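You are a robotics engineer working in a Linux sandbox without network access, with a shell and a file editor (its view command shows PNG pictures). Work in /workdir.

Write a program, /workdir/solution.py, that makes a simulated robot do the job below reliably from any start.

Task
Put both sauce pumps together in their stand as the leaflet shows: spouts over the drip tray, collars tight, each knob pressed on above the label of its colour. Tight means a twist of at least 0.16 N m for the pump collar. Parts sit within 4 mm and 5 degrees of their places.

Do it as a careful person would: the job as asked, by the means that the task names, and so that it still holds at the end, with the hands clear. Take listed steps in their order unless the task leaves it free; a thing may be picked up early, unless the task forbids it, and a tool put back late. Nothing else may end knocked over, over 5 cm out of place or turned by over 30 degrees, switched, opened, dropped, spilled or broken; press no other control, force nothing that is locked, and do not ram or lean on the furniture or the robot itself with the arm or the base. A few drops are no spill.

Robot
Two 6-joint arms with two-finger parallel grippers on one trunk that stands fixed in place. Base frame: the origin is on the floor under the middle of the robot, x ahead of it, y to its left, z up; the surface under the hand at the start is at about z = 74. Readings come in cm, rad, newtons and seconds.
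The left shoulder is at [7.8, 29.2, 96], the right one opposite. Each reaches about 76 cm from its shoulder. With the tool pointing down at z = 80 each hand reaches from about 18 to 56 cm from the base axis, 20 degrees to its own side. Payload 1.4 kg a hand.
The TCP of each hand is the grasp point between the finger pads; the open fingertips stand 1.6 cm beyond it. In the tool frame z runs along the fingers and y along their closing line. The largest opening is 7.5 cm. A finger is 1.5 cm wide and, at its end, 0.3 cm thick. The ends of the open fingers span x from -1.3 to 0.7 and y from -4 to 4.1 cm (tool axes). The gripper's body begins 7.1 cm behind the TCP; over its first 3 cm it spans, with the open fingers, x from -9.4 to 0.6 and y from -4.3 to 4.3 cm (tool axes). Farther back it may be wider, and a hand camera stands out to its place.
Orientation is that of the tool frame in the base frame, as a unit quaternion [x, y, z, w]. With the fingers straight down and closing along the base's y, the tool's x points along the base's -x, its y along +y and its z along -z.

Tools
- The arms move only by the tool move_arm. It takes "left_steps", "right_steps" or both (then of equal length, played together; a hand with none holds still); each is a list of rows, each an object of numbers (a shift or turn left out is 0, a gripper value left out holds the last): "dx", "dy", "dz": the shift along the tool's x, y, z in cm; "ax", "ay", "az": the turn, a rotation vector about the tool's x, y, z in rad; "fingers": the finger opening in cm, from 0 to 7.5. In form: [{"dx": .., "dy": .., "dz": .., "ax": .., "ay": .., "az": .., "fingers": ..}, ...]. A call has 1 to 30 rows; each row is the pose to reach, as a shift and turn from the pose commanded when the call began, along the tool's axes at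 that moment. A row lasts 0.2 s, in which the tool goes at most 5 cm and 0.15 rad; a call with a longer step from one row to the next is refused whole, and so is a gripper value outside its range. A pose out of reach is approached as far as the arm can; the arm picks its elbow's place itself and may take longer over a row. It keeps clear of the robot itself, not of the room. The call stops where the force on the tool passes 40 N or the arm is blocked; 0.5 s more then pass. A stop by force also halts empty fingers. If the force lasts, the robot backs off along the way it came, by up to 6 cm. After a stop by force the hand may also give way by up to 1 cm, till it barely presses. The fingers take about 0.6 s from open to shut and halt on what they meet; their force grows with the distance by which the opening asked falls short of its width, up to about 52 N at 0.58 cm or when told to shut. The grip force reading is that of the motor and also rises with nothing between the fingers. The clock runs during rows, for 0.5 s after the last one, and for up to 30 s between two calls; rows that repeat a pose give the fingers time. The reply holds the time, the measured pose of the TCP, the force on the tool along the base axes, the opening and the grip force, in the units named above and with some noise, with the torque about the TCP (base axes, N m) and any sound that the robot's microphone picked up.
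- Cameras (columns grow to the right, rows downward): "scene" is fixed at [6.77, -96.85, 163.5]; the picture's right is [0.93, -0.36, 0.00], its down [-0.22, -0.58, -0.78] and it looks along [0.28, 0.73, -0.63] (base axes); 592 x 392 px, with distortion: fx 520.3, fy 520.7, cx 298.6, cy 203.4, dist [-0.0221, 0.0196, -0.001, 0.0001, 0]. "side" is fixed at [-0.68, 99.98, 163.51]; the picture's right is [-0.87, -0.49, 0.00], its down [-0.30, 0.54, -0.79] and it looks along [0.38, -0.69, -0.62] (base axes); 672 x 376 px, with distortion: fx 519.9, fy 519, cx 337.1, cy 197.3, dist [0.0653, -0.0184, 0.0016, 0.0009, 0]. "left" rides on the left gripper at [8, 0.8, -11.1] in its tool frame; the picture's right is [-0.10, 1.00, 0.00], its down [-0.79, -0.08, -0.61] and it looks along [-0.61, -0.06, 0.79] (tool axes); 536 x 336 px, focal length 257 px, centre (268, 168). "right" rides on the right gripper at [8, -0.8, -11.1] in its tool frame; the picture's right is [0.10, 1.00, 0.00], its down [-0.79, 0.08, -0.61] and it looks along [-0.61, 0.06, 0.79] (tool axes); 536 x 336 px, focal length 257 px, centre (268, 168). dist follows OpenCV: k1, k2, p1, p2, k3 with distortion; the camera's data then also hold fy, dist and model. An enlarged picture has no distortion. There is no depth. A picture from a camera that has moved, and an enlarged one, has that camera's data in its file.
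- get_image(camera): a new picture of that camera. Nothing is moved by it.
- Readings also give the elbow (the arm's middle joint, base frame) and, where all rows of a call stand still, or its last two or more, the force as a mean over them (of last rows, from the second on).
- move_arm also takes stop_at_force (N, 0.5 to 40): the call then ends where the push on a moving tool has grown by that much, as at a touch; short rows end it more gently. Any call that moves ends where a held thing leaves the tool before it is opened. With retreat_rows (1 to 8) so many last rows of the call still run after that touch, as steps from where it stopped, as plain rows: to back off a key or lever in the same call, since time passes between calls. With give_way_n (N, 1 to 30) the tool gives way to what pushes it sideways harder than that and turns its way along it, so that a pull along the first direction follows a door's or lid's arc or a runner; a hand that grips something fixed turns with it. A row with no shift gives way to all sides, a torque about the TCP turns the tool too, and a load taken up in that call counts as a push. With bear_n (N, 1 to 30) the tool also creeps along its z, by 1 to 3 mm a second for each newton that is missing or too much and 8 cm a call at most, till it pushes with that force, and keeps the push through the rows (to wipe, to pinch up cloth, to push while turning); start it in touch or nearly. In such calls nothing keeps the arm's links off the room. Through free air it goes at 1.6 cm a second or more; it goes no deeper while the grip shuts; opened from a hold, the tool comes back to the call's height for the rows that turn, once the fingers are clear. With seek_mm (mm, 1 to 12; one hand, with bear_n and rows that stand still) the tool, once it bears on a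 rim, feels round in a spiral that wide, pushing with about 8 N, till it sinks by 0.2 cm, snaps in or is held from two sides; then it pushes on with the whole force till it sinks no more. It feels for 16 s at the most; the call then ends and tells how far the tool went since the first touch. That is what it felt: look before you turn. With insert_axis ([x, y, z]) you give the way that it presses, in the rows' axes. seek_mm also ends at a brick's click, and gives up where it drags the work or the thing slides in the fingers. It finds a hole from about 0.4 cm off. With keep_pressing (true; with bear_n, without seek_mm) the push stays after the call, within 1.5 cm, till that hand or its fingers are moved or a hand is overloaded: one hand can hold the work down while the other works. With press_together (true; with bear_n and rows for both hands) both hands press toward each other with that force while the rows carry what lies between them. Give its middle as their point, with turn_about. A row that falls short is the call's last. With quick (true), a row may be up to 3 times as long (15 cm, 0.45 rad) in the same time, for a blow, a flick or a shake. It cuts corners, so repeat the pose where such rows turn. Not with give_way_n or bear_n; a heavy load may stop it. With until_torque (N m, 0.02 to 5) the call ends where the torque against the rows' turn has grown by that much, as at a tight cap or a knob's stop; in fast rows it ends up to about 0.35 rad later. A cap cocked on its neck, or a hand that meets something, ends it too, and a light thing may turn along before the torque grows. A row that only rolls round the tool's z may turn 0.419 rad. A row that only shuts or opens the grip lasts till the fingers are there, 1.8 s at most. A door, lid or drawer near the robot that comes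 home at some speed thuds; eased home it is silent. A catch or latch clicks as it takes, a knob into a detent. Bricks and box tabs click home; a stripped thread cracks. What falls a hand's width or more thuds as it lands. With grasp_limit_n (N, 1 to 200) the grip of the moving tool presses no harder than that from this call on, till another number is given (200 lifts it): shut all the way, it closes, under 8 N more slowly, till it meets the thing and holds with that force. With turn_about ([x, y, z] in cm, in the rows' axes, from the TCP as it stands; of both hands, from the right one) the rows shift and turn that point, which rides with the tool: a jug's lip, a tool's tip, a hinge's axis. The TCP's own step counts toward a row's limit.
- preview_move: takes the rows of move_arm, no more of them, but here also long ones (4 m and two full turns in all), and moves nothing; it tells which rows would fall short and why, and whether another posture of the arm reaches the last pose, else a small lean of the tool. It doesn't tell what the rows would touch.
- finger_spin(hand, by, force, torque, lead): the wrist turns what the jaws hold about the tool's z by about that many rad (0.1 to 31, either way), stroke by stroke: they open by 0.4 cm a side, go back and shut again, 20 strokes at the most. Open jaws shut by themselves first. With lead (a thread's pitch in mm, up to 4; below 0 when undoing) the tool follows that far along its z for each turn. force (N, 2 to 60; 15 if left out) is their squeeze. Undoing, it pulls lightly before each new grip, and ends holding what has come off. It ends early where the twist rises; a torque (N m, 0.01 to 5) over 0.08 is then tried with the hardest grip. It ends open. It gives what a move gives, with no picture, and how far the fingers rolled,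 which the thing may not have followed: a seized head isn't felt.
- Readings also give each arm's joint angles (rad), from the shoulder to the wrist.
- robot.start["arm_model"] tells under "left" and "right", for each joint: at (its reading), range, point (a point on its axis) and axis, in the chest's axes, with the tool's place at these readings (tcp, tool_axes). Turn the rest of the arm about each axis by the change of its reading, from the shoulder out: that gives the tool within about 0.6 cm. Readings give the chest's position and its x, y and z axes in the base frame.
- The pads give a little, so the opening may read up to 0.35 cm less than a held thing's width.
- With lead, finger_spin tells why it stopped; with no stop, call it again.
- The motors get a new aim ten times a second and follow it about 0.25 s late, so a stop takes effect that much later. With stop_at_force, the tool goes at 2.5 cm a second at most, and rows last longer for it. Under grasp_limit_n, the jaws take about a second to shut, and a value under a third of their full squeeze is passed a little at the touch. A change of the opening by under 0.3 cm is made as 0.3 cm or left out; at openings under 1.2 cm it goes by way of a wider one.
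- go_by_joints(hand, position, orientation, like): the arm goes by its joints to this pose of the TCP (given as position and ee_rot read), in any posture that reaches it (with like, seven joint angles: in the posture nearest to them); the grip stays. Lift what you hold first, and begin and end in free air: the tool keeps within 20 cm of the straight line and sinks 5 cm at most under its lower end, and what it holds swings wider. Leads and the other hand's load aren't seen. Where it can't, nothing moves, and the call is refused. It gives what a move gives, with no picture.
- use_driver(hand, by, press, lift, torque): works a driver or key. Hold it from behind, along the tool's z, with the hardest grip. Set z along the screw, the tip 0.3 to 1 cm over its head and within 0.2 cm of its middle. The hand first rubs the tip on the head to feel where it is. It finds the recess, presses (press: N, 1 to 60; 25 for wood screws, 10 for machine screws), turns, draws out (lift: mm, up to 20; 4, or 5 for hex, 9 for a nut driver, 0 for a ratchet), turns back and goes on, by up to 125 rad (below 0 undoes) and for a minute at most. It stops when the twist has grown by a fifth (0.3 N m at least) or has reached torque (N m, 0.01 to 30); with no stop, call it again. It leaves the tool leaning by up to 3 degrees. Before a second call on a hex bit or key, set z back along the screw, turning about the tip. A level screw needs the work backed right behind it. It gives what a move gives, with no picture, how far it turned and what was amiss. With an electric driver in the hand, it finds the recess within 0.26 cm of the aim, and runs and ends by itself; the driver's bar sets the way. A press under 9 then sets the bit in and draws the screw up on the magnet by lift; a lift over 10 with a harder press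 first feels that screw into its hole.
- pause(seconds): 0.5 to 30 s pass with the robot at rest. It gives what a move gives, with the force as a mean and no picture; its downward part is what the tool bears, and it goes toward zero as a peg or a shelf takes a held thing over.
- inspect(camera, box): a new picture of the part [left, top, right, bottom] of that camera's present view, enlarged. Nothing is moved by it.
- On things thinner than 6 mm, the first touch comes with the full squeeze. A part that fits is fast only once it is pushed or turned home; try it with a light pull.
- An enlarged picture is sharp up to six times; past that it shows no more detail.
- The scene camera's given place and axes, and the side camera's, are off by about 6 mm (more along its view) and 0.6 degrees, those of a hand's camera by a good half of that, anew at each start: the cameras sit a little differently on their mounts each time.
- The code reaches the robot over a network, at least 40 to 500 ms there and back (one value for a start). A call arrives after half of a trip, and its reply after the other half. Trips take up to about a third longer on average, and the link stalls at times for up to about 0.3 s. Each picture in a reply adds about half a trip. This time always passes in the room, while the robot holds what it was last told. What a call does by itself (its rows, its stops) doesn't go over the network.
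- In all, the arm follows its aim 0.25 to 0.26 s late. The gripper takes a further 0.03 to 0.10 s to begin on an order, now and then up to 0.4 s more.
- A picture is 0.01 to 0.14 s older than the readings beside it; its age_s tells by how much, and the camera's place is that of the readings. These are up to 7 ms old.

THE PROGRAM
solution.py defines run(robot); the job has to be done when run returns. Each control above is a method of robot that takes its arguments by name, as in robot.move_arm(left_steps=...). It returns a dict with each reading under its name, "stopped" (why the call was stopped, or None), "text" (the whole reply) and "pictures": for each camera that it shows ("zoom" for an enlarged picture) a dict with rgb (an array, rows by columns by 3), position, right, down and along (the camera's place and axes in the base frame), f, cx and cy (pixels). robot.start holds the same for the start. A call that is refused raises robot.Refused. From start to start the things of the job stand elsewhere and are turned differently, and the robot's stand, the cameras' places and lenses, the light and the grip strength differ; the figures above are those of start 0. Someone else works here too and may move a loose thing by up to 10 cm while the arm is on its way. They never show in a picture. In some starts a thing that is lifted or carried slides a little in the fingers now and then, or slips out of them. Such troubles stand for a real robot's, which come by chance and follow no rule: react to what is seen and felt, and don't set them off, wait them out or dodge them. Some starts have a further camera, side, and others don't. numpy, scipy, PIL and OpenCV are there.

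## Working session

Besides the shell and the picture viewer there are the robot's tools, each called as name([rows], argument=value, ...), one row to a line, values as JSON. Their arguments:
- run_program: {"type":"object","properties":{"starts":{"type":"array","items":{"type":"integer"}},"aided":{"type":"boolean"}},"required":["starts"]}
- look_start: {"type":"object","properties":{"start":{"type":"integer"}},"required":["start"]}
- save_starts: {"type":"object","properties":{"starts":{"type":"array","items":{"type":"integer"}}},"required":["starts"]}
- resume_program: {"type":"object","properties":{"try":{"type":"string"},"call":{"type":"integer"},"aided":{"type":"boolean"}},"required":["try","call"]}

Start 0 reads:
clock: 0.0
left_position: [28.4, 17.46, 102.94]
left_ee_rot: [0.002, 1.0, -0.006, 0.003]
left_wrist_force: [-0.1, 0.5, -0.2]
left_wrist_torque: [-0.02, -0.01, 0.0]
left_opening: 7.49
left_finger_force: 0.1
left_joint angles: [0.433, 0.099, 0.0, 1.524, 1.51, 1.562, 0.429]
left_elbow: [10.2, 28.11, 122.31]
right_position: [30.75, -12.83, 97.86]
right_ee_rot: [-0.002, 1.0, 0.005, 0.002]
right_wrist_force: [-1.6, 0.2, 0.0]
right_wrist_torque: [0.03, 0.07, 0.01]
right_opening: 7.49
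right_finger_force: 0.1
right_joint angles: [0.529, 0.246, 0.0, 1.553, 1.335, 1.562, 0.525]
right_elbow: [13.3, -25.73, 121.59]
chest position: [0.0, -0.01, 95.98]
chest axes: [[1.0, 0.0, 0.0], [0.0, 1.0, 0.0], [0.0, 0.0, 1.0]]
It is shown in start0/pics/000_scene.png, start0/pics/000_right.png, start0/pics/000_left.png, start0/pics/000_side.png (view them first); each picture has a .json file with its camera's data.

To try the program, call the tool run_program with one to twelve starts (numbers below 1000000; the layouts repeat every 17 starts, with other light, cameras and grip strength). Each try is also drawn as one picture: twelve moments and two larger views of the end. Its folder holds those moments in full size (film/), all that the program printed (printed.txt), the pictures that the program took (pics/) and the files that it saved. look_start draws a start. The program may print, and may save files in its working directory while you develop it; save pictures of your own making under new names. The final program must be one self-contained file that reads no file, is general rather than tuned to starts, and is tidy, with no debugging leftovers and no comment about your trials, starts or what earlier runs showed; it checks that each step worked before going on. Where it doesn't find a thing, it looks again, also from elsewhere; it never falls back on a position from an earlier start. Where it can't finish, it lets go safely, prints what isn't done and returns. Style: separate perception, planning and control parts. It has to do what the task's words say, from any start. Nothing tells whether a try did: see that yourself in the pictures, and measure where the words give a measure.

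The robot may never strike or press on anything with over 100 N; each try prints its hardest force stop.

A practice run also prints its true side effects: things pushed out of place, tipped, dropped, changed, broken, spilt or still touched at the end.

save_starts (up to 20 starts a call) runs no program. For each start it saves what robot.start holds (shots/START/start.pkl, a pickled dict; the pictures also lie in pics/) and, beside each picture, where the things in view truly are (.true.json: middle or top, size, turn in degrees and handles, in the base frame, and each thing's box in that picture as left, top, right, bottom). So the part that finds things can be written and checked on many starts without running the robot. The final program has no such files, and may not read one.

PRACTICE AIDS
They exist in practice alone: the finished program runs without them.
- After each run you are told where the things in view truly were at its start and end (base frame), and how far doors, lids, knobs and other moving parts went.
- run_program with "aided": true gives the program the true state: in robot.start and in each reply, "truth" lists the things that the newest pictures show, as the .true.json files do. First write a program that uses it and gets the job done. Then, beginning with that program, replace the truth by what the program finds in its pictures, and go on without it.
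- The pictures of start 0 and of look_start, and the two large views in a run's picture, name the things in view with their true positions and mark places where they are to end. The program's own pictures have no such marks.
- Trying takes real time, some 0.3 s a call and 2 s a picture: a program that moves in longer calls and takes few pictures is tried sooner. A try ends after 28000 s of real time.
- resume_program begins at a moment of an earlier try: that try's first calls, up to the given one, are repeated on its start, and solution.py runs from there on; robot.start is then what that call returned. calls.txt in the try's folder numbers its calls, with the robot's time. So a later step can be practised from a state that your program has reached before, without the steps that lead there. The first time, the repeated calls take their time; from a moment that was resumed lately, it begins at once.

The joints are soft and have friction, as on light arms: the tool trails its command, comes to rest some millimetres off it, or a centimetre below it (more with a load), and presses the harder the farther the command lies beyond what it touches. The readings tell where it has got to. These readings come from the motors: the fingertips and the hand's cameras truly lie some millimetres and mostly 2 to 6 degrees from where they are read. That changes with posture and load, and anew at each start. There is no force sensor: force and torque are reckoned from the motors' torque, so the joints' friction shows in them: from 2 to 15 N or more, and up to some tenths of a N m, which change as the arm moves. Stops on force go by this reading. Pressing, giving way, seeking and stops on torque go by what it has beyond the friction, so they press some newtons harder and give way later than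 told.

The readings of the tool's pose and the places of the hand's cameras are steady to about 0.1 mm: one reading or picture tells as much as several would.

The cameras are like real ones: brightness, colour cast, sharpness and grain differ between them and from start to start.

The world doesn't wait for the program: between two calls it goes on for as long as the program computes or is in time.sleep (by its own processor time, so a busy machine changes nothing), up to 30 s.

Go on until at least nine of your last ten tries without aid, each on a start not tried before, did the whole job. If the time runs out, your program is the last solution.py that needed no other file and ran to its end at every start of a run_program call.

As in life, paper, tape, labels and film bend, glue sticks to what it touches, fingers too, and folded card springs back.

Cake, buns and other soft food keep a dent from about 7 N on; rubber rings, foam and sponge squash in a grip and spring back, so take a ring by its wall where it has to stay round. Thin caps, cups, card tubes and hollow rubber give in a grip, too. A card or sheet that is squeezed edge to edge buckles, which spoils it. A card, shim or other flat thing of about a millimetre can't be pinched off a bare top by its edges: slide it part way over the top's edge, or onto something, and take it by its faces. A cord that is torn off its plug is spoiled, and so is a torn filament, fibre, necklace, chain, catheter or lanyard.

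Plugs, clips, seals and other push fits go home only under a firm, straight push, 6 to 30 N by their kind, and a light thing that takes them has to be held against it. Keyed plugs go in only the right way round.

```bash
cd /workdir; ls -laR . | head -50; cat start0/pics/*.json | head -150; nproc; free -g; python3 -V; pip list 2>/dev/null
```

```text
.:
total 16
drwxr-xr-x  4 agent agent 4096 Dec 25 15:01 .
drwxr-xr-x 22 root  root  4096 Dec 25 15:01 ..
drwxr-xr-x  2 agent agent 4096 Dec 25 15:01 pics
drwxr-xr-x  3 agent agent 4096 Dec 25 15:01 start0

./pics:
total 8
drwxr-xr-x 2 agent agent 4096 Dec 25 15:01 .
drwxr-xr-x 4 agent agent 4096 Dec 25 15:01 ..

./start0:
total 12
drwxr-xr-x 3 agent agent 4096 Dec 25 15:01 .
drwxr-xr-x 4 agent agent 4096 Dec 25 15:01 ..
drwxr-xr-x 2 agent agent 4096 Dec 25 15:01 pics

./start0/pics:
total 1276
drwxr-xr-x 2 agent agent   4096 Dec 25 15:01 .
drwxr-xr-x 3 agent agent   4096 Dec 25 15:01 ..
-rw-r--r-- 1 agent agent    197 Jan  1  1970 000_left.json
-rw-r--r-- 1 agent agent 251081 Jan  1  1970 000_left.png
-rw-r--r-- 1 agent agent    197 Jan  1  1970 000_right.json
-rw-r--r-- 1 agent agent 251673 Jan  1  1970 000_right.png
-rw-r--r-- 1 agent agent    272 Jan  1  1970 000_scene.json
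-rw-r--r-- 1 agent agent 376972 Jan  1  1970 000_scene.png
-rw-r--r-- 1 agent agent    271 Jan  1  1970 000_side.json
-rw-r--r-- 1 agent agent 392313 Jan  1  1970 000_side.png
{"position": [20.25, 18.49, 113.93], "right": [0.0996, 0.995, -0.0112], "down": [0.7839, -0.0715, 0.6167], "along": [0.6128, -0.0702, -0.7871], "f": 257.0, "cx": 268.0, "cy": 168.0, "age_s": 0.093}{"position": [22.65, -13.81, 108.88], "right": [-0.1014, 0.9948, 0.0106], "down": [0.7849, 0.0735, 0.6153], "along": [0.6114, 0.0707, -0.7882], "f": 257.0, "cx": 268.0, "cy": 168.0, "age_s": 0.093}{"position": [6.77, -96.85, 163.5], "right": [0.9334, -0.3587, 0.0], "down": [-0.2248, -0.585, -0.7792], "along": [0.2795, 0.7273, -0.6268], "f": 520.3, "cx": 298.6, "cy": 203.4, "fy": 520.7, "dist": [-0.0221, 0.0196, -0.001, 0.0001, 0], "model": "radial", "age_s": 0.104}{"position": [-0.68, 99.98, 163.51], "right": [-0.8734, -0.487, 0.0], "down": [-0.3011, 0.54, -0.786], "along": [0.3828, -0.6865, -0.6182], "f": 519.9, "cx": 337.1, "cy": 197.3, "fy": 519.0, "dist": [0.0653, -0.0184, 0.0016, 0.0009, 0], "model": "radial", "age_s": 0.122}2
               total        used        free      shared  buff/cache   available
Mem:               3           0           3           0           0           3
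Swap:              0           0           0
Python 3.13.15
```

View /workdir/start0/pics/000_scene.png

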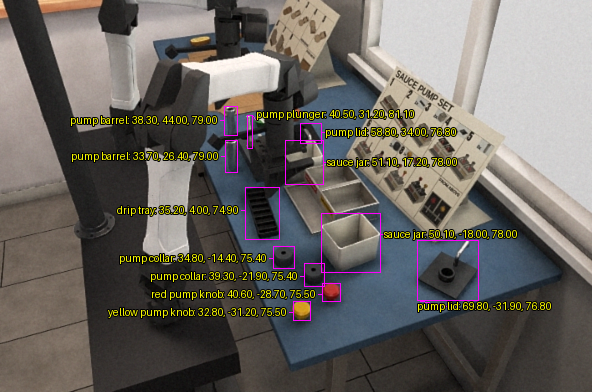

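View /workdir/start0/pics/000_right.png

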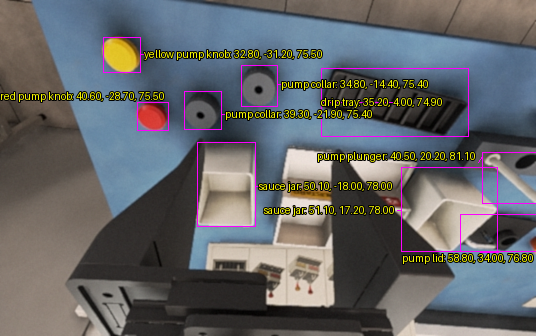

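View /workdir/start0/pics/000_left.png

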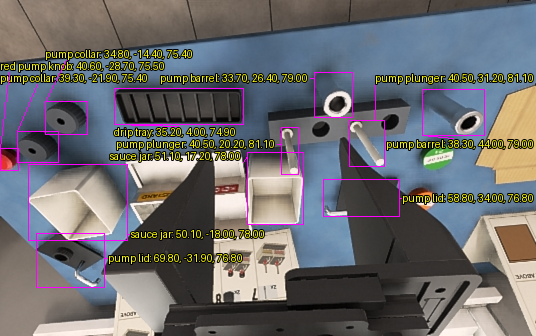

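View /workdir/start0/pics/000_side.png

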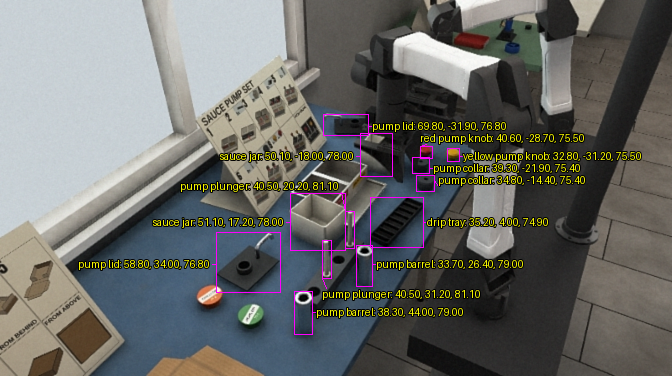

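save_starts(starts=[0,1,2,3,4,5,6,7,8,9,10,11,12,13,14,15,16])

```text
shots/0: start.pkl, pics/000_scene.true.json, pics/000_right.true.json, pics/000_left.true.json, pics/000_side.true.json
shots/1: start.pkl, pics/000_scene.true.json, pics/000_right.true.json, pics/000_left.true.json, pics/000_side.true.json
shots/2: start.pkl, pics/000_scene.true.json, pics/000_right.true.json, pics/000_left.true.json, pics/000_side.true.json
shots/3: start.pkl, pics/000_scene.true.json, pics/000_right.true.json, pics/000_left.true.json, pics/000_side.true.json
shots/4: start.pkl, pics/000_scene.true.json, pics/000_right.true.json, pics/000_left.true.json, pics/000_side.true.json
shots/5: start.pkl, pics/000_scene.true.json, pics/000_right.true.json, pics/000_left.true.json, pics/000_side.true.json
shots/6: start.pkl, pics/000_scene.true.json, pics/000_right.true.json, pics/000_left.true.json, pics/000_side.true.json
shots/7: start.pkl, pics/000_scene.true.json, pics/000_right.true.json, pics/000_left.true.json, pics/000_side.true.json
shots/8: start.pkl, pics/000_scene.true.json, pics/000_right.true.json, pics/000_left.true.json, pics/000_side.true.json
shots/9: start.pkl, pics/000_scene.true.json, pics/000_right.true.json, pics/000_left.true.json, pics/000_side.true.json
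shots/10: start.pkl, pics/000_scene.true.json, pics/000_right.true.json, pics/000_left.true.json, pics/000_side.true.json
shots/11: start.pkl, pics/000_scene.true.json, pics/000_right.true.json, pics/000_left.true.json, pics/000_side.true.json
shots/12: start.pkl, pics/000_scene.true.json, pics/000_right.true.json, pics/000_left.true.json, pics/000_side.true.json
shots/13: start.pkl, pics/000_scene.true.json, pics/000_right.true.json, pics/000_left.true.json, pics/000_side.true.json
shots/14: start.pkl, pics/000_scene.true.json, pics/000_right.true.json, pics/000_left.true.json, pics/000_side.true.json
shots/15: start.pkl, pics/000_scene.true.json, pics/000_right.true.json, pics/000_left.true.json, pics/000_side.true.json
shots/16: start.pkl, pics/000_scene.true.json, pics/000_right.true.json, pics/000_left.true.json, pics/000_side.true.json
```

```bash
cd /workdir; cat > solution.py <<'EOF'
import numpy as np
from PIL import Image
def run(robot):
    s = robot.start
    for k,v in s.items():
        if k!='pictures': print(k, repr(v))
    print([a for a in dir(robot) if not a.startswith('_')])
    for cam,box in [('scene',[360,60,520,230]),('scene',[370,60,470,150]),('scene',[410,130,510,230]),('side',[190,50,330,210]),('scene',[270,150,390,270])]:
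        r = robot.inspect(camera=cam, box=box)
        print({k:(v if k!='rgb' else v.shape) for k,v in r['pictures']['zoom'].items()})
        print(r['text'])
EOF
```

```text
(no output)
```

run_program(starts=[0], aided=true)

```text
start 0: the program ran to its end; ended at 2 s after 5 calls; force stops 0; side effects: none; picture: runs/002_start0/film.png
truly, at the start (base frame, cm): sauce jar middle [51.1, 17.2, 78.0], turned -96.0 degrees; pump lid middle [58.8, 34.0, 76.8], turned -5.0 degrees; pump barrel middle [38.3, 44.0, 79.0], turned -165.0 degrees; pump plunger middle [40.5, 31.2, 81.1], turned -90.0 degrees; sauce jar middle [50.1, -18.0, 78.0], turned -85.0 degrees; pump lid middle [69.8, -31.9, 76.8], turned 120.0 degrees; pump barrel middle [33.7, 26.4, 79.0], turned -94.0 degrees; pump plunger middle [40.5, 20.2, 81.1], turned -90.0 degrees; drip tray middle [35.2, 4.0, 74.9], turned -96.0 degrees; pump collar middle [39.3, -21.9, 75.4], turned 99.0 degrees; red pump knob middle [40.6, -28.7, 75.5], turned -77.0 degrees; pump collar middle [34.8, -14.4, 75.4], turned 107.0 degrees; yellow pump knob middle [32.8, -31.2, 75.5], turned -146.0 degrees
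truly, at the end (base frame, cm): sauce jar middle [51.1, 17.2, 78.0], turned -96.0 degrees; pump lid middle [58.8, 34.0, 76.8], turned -5.0 degrees; pump barrel middle [38.3, 44.0, 79.0], turned -165.0 degrees; pump plunger middle [40.5, 31.2, 81.1], turned -90.0 degrees; sauce jar middle [50.1, -18.0, 78.0], turned -85.0 degrees; pump lid middle [69.8, -31.9, 76.8], turned 120.0 degrees; pump barrel middle [33.7, 26.4, 79.0], turned -94.0 degrees; pump plunger middle [40.5, 20.2, 81.1], turned -90.0 degrees; drip tray middle [35.2, 4.0, 74.9], turned -96.0 degrees; pump collar middle [39.3, -21.9, 75.4], turned 99.0 degrees; red pump knob middle [40.6, -28.7, 75.5], turned -77.0 degrees; pump collar middle [34.8, -14.4, 75.4], turned 107.0 degrees; yellow pump knob middle [32.8, -31.2, 75.5], turned -146.0 degrees
[-0.0045, 0.0123, 0.9999]], 'slides': [False, False, False, False, False, False, False], 'tcp': [28.42, 17.46, 6.93], 'tool_axes': [[-1.0, 0.0028, -0.0045], [0.0029, 0.9999, -0.0123], [0.0045, -0.0123, -0.9999]]}, 'right': {'at': [0.52918, 0.24574, 0.0, 1.55352, 1.3343, 1.56294, 0.52569], 'range': [[-2.58309, 3.01942], [-1.53589, 2.05949], [0.0, 0.0], [0.03491, 3.05433], [-1.53589, 1.53589], [0.03491, 3.10669], [-2.05949, 2.05949]], 'point': [[6.0, -30.0, -4.09], [7.73, -28.99, 0.0], [7.73, -28.99, 0.0], [13.27, -25.75, 25.61], [35.04, -13.01, 25.9], [38.5, -10.99, 18.53], [35.1, -12.95, 14.97]], 'axis': [[0.0, 0.0, 1.0], [-0.5049, 0.8632, 0.0], [0.0, 0.0, 0.0], [-0.5049, 0.8632, 0.0], [-0.5049, 0.8632, 0.0], [-0.8632, -0.5049, -0.0079], [0.0029, 0.0108, -0.9999]], 'slides': [False, False, False, False, False, False, False], 'tcp': [30.74, -12.82, 1.86], 'tool_axes': [[-1.0, -0.0035, -0.0029], [-0.0035, 0.9999, 0.0108], [0.0029, 0.0108, -0.9999]]}}
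['Refused', 'start']
{'position': array([  6.77, -96.85, 163.5 ]), 'right': array([ 0.9334, -0.3587,  0.    ]), 'down': array([-0.2248, -0.585 , -0.7792]), 'along': array([ 0.2795,  0.7273, -0.6268]), 'f': 1198.5, 'cx': -30.7, 'cy': 330.8, 'age_s': 0.111, 'rgb': (393, 592, 3)}
2.30 times; it has an f, cx and cy of its own
{'position': array([  6.77, -96.85, 163.5 ]), 'right': array([ 0.9334, -0.3587,  0.    ]), 'down': array([-0.2248, -0.585 , -0.7792]), 'along': array([ 0.2795,  0.7273, -0.6268]), 'f': 2264.4, 'cx': -233.4, 'cy': 624.8, 'age_s': 0.11, 'rgb': (393, 592, 3)}
4.35 times; it has an f, cx and cy of its own
{'position': array([  6.77, -96.85, 163.5 ]), 'right': array([ 0.9334, -0.3587,  0.    ]), 'down': array([-0.2248, -0.585 , -0.7792]), 'along': array([ 0.2795,  0.7273, -0.6268]), 'f': 2038.9, 'cx': -338.1, 'cy': 287.6, 'age_s': 0.093, 'rgb': (393, 592, 3)}
3.92 times; it has an f, cx and cy of its own
{'position': array([ -0.68,  99.98, 163.51]), 'right': array([-0.8734, -0.487 ,  0.    ]), 'down': array([-0.3011,  0.54  , -0.786 ]), 'along': array([ 0.3828, -0.6865, -0.6182]), 'f': 1228.7, 'cx': 517.3, 'cy': 347.3, 'age_s': 0.093, 'rgb': (378, 672, 3)}
2.36 times; it has an f, cx and cy of its own
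{'position': array([  6.77, -96.85, 163.5 ]), 'right': array([ 0.9334, -0.3587,  0.    ]), 'down': array([-0.2248, -0.585 , -0.7792]), 'along': array([ 0.2795,  0.7273, -0.6268]), 'f': 1701.4, 'cx': 192.9, 'cy': 174.5, 'age_s': 0.101, 'rgb': (393, 592, 3)}
3.27 times; it has an f, cx and cy of its own
```

```bash
cd /workdir; ls -R runs/002_start0; cat runs/002_start0/printed.txt; cat shots/0/pics/000_scene.true.json; cat runs/002_start0/calls.txt
```

```text
runs/002_start0:
calls.txt
film
film.png
pics
printed.txt
solution.py

runs/002_start0/film:
00_0s.png
01_0s.png
02_0s.png
03_0s.png
04_0s.png
05_0s.png
06_2s.png
07_2s.png
08_2s.png
09_2s.png
10_2s.png
11_2s.png

runs/002_start0/pics:
000_left.json
000_left.png
000_right.json
000_right.png
000_scene.json
000_scene.png
000_side.json
000_side.png
001_zoom.json
001_zoom.png
002_zoom.json
002_zoom.png
003_zoom.json
003_zoom.png
004_zoom.json
004_zoom.png
005_zoom.json
005_zoom.png
stopped None
text 'clock: 0.0\nleft_position: [28.4, 17.46, 102.94]\nleft_ee_rot: [0.002, 1.0, -0.006, 0.003]\nleft_wrist_force: [-0.1, 0.5, -0.2]\nleft_wrist_torque: [-0.02, -0.01, 0.0]\nleft_opening: 7.49\nleft_finger_force: 0.1\nleft_joint angles: [0.433, 0.099, 0.0, 1.524, 1.51, 1.562, 0.429]\nleft_elbow: [10.2, 28.11, 122.31]\nright_position: [30.75, -12.83, 97.86]\nright_ee_rot: [-0.002, 1.0, 0.005, 0.002]\nright_wrist_force: [-1.6, 0.2, 0.0]\nright_wrist_torque: [0.03, 0.07, 0.01]\nright_opening: 7.49\nright_finger_force: 0.1\nright_joint angles: [0.529, 0.246, 0.0, 1.553, 1.335, 1.562, 0.525]\nright_elbow: [13.3, -25.73, 121.59]\nchest position: [0.0, -0.01, 95.98]\nchest axes: [[1.0, 0.0, 0.0], [0.0, 1.0, 0.0], [0.0, 0.0, 1.0]]'
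clock 0.0
left_position [28.4, 17.46, 102.94]
left_ee_rot [0.002, 1.0, -0.006, 0.003]
left_wrist_force [-0.1, 0.5, -0.2]
left_wrist_torque [-0.02, -0.01, 0.0]
left_opening 7.49
left_finger_force 0.1
left_joint angles [0.433, 0.099, 0.0, 1.524, 1.51, 1.562, 0.429]
left_elbow [10.2, 28.11, 122.31]
right_position [30.75, -12.83, 97.86]
right_ee_rot [-0.002, 1.0, 0.005, 0.002]
right_wrist_force [-1.6, 0.2, 0.0]
right_wrist_torque [0.03, 0.07, 0.01]
right_opening 7.49
right_finger_force 0.1
right_joint angles [0.529, 0.246, 0.0, 1.553, 1.335, 1.562, 0.525]
right_elbow [13.3, -25.73, 121.59]
chest position [0.0, -0.01, 95.98]
chest axes [[1.0, 0.0, 0.0], [0.0, 1.0, 0.0], [0.0, 0.0, 1.0]]
truth [{'name': 'sauce jar', 'centre': [51.1, 17.2, 78.0], 'size': [9.0, 11.0, 8.0], 'yaw': -96.0, 'tilt': 0, 'foot_top_z': [74.0, 82.0]}, {'name': 'pump lid', 'centre': [58.8, 34.0, 76.8], 'size': [9.4, 15.1, 5.7], 'yaw': -5.0, 'tilt': 0, 'foot_top_z': [74.0, 79.7]}, {'name': 'pump barrel', 'centre': [38.3, 44.0, 79.0], 'size': [3.4, 3.2, 10.1], 'yaw': -165.0, 'tilt': 0, 'foot_top_z': [74.0, 84.1]}, {'name': 'pump plunger', 'centre': [40.5, 31.2, 81.1], 'size': [1.9, 1.9, 13.4], 'yaw': -90.0, 'tilt': 0, 'foot_top_z': [74.4, 87.8]}, {'name': 'sauce jar', 'centre': [50.1, -18.0, 78.0], 'size': [9.0, 11.0, 8.0], 'yaw': -85.0, 'tilt': 0, 'foot_top_z': [74.0, 82.0]}, {'name': 'pump lid', 'centre': [69.8, -31.9, 76.8], 'size': [9.4, 15.1, 5.7], 'yaw': 120.0, 'tilt': 0, 'foot_top_z': [74.0, 79.7]}, {'name': 'pump barrel', 'centre': [33.7, 26.4, 79.0], 'size': [3.4, 3.2, 10.1], 'yaw': -94.0, 'tilt': 0, 'foot_top_z': [74.0, 84.1]}, {'name': 'pump plunger', 'centre': [40.5, 20.2, 81.1], 'size': [1.9, 1.9, 13.4], 'yaw': -90.0, 'tilt': 0, 'foot_top_z': [74.4, 87.8]}, {'name': 'drip tray', 'centre': [35.2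, 4.0, 74.9], 'size': [19.0, 5.3, 1.8], 'yaw': -96.0, 'tilt': 0, 'foot_top_z': [74.0, 75.8]}, {'name': 'pump collar', 'centre': [39.3, -21.9, 75.4], 'size': [4.6, 4.6, 2.8], 'yaw': 99.0, 'tilt': 0, 'foot_top_z': [74.0, 76.7]}, {'name': 'red pump knob', 'centre': [40.6, -28.7, 75.5], 'size': [3.8, 3.8, 3.0], 'yaw': -77.0, 'tilt': 0, 'foot_top_z': [74.0, 77.0]}, {'name': 'pump collar', 'centre': [34.8, -14.4, 75.4], 'size': [4.6, 4.6, 2.8], 'yaw': 107.0, 'tilt': 0, 'foot_top_z': [74.0, 76.7]}, {'name': 'yellow pump knob', 'centre': [32.8, -31.2, 75.5], 'size': [3.8, 3.8, 3.0], 'yaw': -146.0, 'tilt': 0, 'foot_top_z': [74.0, 77.0]}]
arm_model {'left': {'at': [0.43249, 0.09913, 0.0, 1.52402, 1.50919, 1.56155, 0.4297], 'range': [[-2.58309, 3.01942], [-1.53589, 2.05949], [0.0, 0.0], [0.03491, 3.05433], [-1.53589, 1.53589], [0.03491, 3.10669], [-2.05949, 2.05949]], 'point': [[6.0, 30.0, -4.09], [7.81, 29.16, 0.0], [7.81, 29.16, 0.0], [10.19, 28.06, 26.27], [32.69, 17.68, 30.98], [36.33, 16.0, 23.62], [32.76, 17.61, 20.05]], 'axis': [[0.0, 0.0, -1.0], [0.4191, 0.9079, 0.0], [0.0, 0.0, 0.0], [0.4191, 0.9079, 0.0], [0.4191, 0.9079, 0.0], [0.9079, -0.4191, 0.0092], [-0.0045, 0.0123, 0.9999]], 'slides': [False, False, False, False, False, False, False], 'tcp': [28.42, 17.46, 6.93], 'tool_axes': [[-1.0, 0.0028, -0.0045], [0.0029, 0.9999, -0.0123], [0.0045, -0.0123, -0.9999]]}, 'right': {'at': [0.52918, 0.24574, 0.0, 1.55352, 1.3343, 1.56294, 0.52569], 'range': [[-2.58309, 3.01942], [-1.53589, 2.05949], [0.0, 0.0], [0.03491, 3.05433], [-1.53589, 1.53589], [0.03491, 3.10669], [-2.05949, 2.05949]], 'point': [[6.0, -30.0, -4.09], [7.73, -28.99, 0.0], [7.73, -28.99, 0.0], [13.27, -25.75, 25.61], [35.04, -13.01, 25.9], [38.5, -10.99, 18.53], [35.1, -12.95, 14.97]], 'axis': [[0.0, 0.0, 1.0],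 [-0.5049, 0.8632, 0.0], [0.0, 0.0, 0.0], [-0.5049, 0.8632, 0.0], [-0.5049, 0.8632, 0.0], [-0.8632, -0.5049, -0.0079], [0.0029, 0.0108, -0.9999]], 'slides': [False, False, False, False, False, False, False], 'tcp': [30.74, -12.82, 1.86], 'tool_axes': [[-1.0, -0.0035, -0.0029], [-0.0035, 0.9999, 0.0108], [0.0029, 0.0108, -0.9999]]}}
['Refused', 'start']
{'position': array([  6.77, -96.85, 163.5 ]), 'right': array([ 0.9334, -0.3587,  0.    ]), 'down': array([-0.2248, -0.585 , -0.7792]), 'along': array([ 0.2795,  0.7273, -0.6268]), 'f': 1198.5, 'cx': -30.7, 'cy': 330.8, 'age_s': 0.111, 'rgb': (393, 592, 3)}
2.30 times; it has an f, cx and cy of its own
{'position': array([  6.77, -96.85, 163.5 ]), 'right': array([ 0.9334, -0.3587,  0.    ]), 'down': array([-0.2248, -0.585 , -0.7792]), 'along': array([ 0.2795,  0.7273, -0.6268]), 'f': 2264.4, 'cx': -233.4, 'cy': 624.8, 'age_s': 0.11, 'rgb': (393, 592, 3)}
4.35 times; it has an f, cx and cy of its own
{'position': array([  6.77, -96.85, 163.5 ]), 'right': array([ 0.9334, -0.3587,  0.    ]), 'down': array([-0.2248, -0.585 , -0.7792]), 'along': array([ 0.2795,  0.7273, -0.6268]), 'f': 2038.9, 'cx': -338.1, 'cy': 287.6, 'age_s': 0.093, 'rgb': (393, 592, 3)}
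3.92 times; it has an f, cx and cy of its own
{'position': array([ -0.68,  99.98, 163.51]), 'right': array([-0.8734, -0.487 ,  0.    ]), 'down': array([-0.3011,  0.54  , -0.786 ]), 'along': array([ 0.3828, -0.6865, -0.6182]), 'f': 1228.7, 'cx': 517.3, 'cy': 347.3, 'age_s': 0.093, 'rgb': (378, 672, 3)}
2.36 times; it has an f, cx and cy of its own
{'position': array([  6.77, -96.85, 163.5 ]), 'right': array([ 0.9334, -0.3587,  0.    ]), 'down': array([-0.2248, -0.585 , -0.7792]), 'along': array([ 0.2795,  0.7273, -0.6268]), 'f': 1701.4, 'cx': 192.9, 'cy': 174.5, 'age_s': 0.101, 'rgb': (393, 592, 3)}
3.27 times; it has an f, cx and cy of its own
{"time_s": 0.0, "things": [{"name": "sauce jar", "centre": [51.1, 17.2, 78.0], "size": [9.0, 11.0, 8.0], "yaw": -96.0, "tilt": 0, "foot_top_z": [74.0, 82.0], "box": [285, 140, 323, 184]}, {"name": "pump lid", "centre": [58.8, 34.0, 76.8], "size": [9.4, 15.1, 5.7], "yaw": -5.0, "tilt": 0, "foot_top_z": [74.0, 79.7], "box": [300, 123, 321, 143]}, {"name": "pump barrel", "centre": [38.3, 44.0, 79.0], "size": [3.4, 3.2, 10.1], "yaw": -165.0, "tilt": 0, "foot_top_z": [74.0, 84.1], "box": [224, 106, 237, 135]}, {"name": "pump plunger", "centre": [40.5, 31.2, 81.1], "size": [1.9, 1.9, 13.4], "yaw": -90.0, "tilt": 0, "foot_top_z": [74.4, 87.8], "box": [247, 115, 252, 148]}, {"name": "sauce jar", "centre": [50.1, -18.0, 78.0], "size": [9.0, 11.0, 8.0], "yaw": -85.0, "tilt": 0, "foot_top_z": [74.0, 82.0], "box": [321, 213, 380, 272]}, {"name": "pump lid", "centre": [69.8, -31.9, 76.8], "size": [9.4, 15.1, 5.7], "yaw": 120.0, "tilt": 0, "foot_top_z": [74.0, 79.7], "box": [417, 240, 478, 300]}, {"name": "pump barrel", "centre": [33.7, 26.4, 79.0], "size": [3.4, 3.2, 10.1], "yaw": -94.0, "tilt": 0, "foot_top_z": [74.0, 84.1], "box": [225, 140,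 237, 172]}, {"name": "pump plunger", "centre": [40.5, 20.2, 81.1], "size": [1.9, 1.9, 13.4], "yaw": -90.0, "tilt": 0, "foot_top_z": [74.4, 87.8]}, {"name": "drip tray", "centre": [35.2, 4.0, 74.9], "size": [19.0, 5.3, 1.8], "yaw": -96.0, "tilt": 0, "foot_top_z": [74.0, 75.8], "box": [245, 187, 279, 239]}, {"name": "pump collar", "centre": [39.3, -21.9, 75.4], "size": [4.6, 4.6, 2.8], "yaw": 99.0, "tilt": 0, "foot_top_z": [74.0, 76.7], "box": [304, 263, 324, 286]}, {"name": "red pump knob", "centre": [40.6, -28.7, 75.5], "size": [3.8, 3.8, 3.0], "yaw": -77.0, "tilt": 0, "foot_top_z": [74.0, 77.0], "box": [322, 283, 340, 301]}, {"name": "pump collar", "centre": [34.8, -14.4, 75.4], "size": [4.6, 4.6, 2.8], "yaw": 107.0, "tilt": 0, "foot_top_z": [74.0, 76.7], "box": [273, 246, 294, 268]}, {"name": "yellow pump knob", "centre": [32.8, -31.2, 75.5], "size": [3.8, 3.8, 3.0], "yaw": -146.0, "tilt": 0, "foot_top_z": [74.0, 77.0], "box": [293, 301, 310, 320]}]}1 0.1 s inspect
2 0.5 s inspect
3 0.9 s inspect
4 1.2 s inspect
5 1.6 s inspect
```

View /workdir/runs/002_start0/film.png

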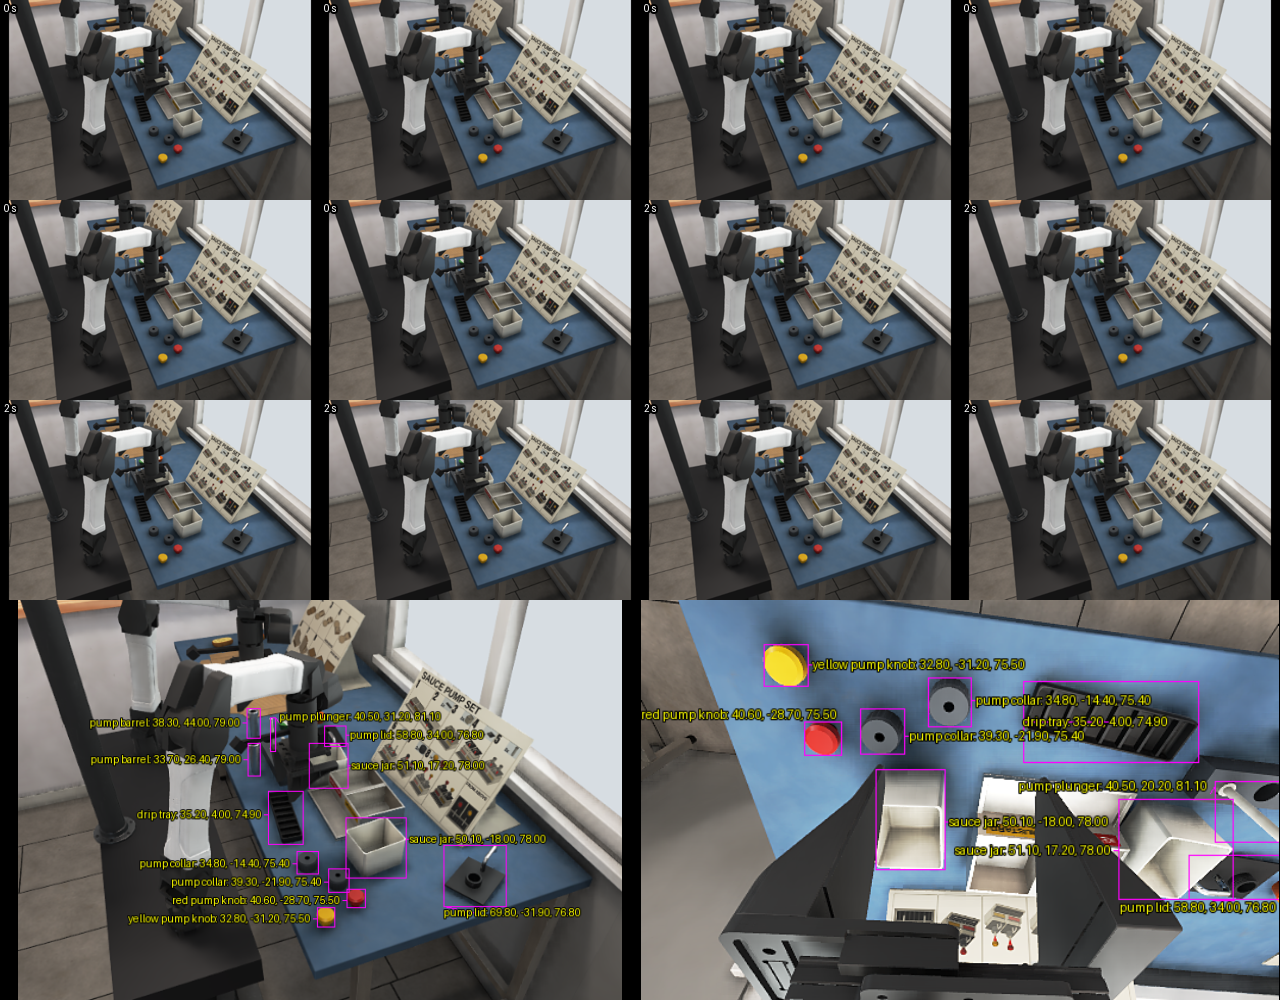

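View /workdir/runs/002_start0/pics/001_zoom.png

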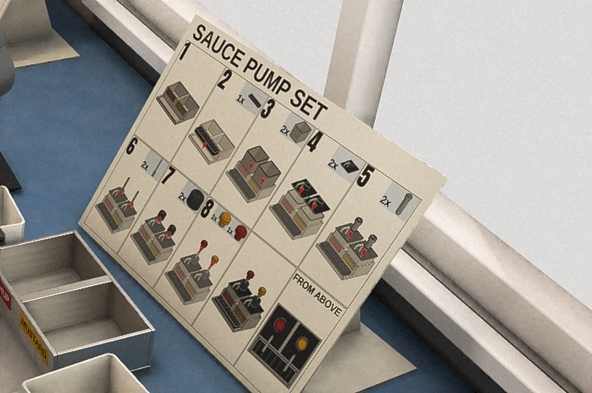

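View /workdir/runs/002_start0/pics/004_zoom.png

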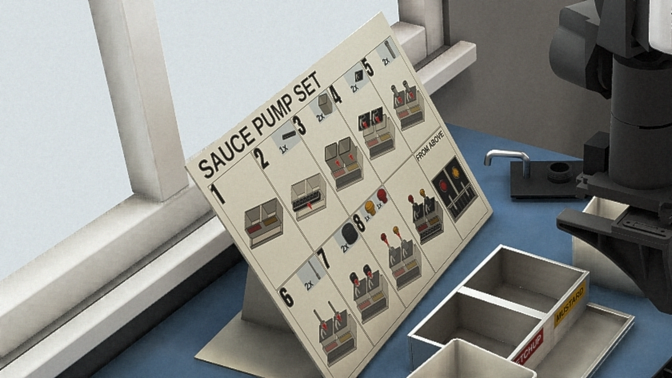

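View /workdir/runs/002_start0/pics/005_zoom.png

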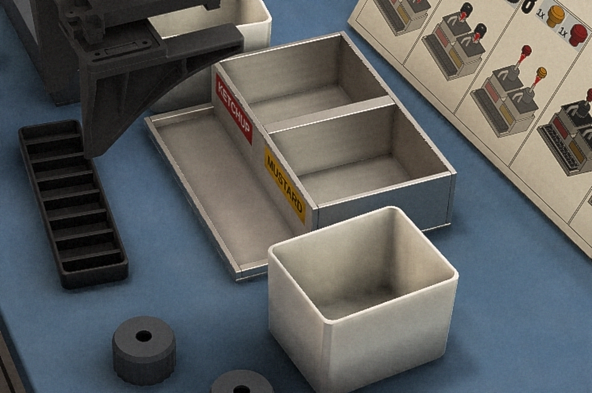

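```bash
cd /workdir; python3 -c "
import cv2,scipy,numpy,PIL;print(cv2.__version__,scipy.__version__,numpy.__version__,PIL.__version__)
import numpy as np
from PIL import Image
ims=[Image.open(f'shots/{i}/pics/000_scene.png') for i in range(17)]
print([i.size for i in ims])
for g in range(3):
  W=Image.new('RGB',(640*3,420*2))
  for k,im in enumerate(ims[g*6:g*6+6]): W.paste(im,((k%3)*640,(k//3)*420))
  W.save(f'/tmp/scenes{g}.png')
"; python3 -c "import matplotlib" ; python3 -c "import mujoco"; python3 -c "import numba"; which gcc
```

```text
4.12.0 1.16.1 2.3.5 12.3.0
[(592, 392), (592, 392), (592, 392), (592, 392), (592, 392), (592, 392), (592, 392), (592, 392), (592, 392), (592, 392), (592, 392), (592, 392), (592, 392), (592, 392), (592, 392), (592, 392), (592, 392)]Traceback (most recent call last):
  File "<string>", line 1, in <module>
    import matplotlib
ModuleNotFoundError: No module named 'matplotlib'
Traceback (most recent call last):
  File "<string>", line 1, in <module>
    import numba
ModuleNotFoundError: No module named 'numba'
which: no gcc in (/usr/local/sbin:/usr/local/bin:/usr/sbin:/usr/bin:/sbin:/bin)
```

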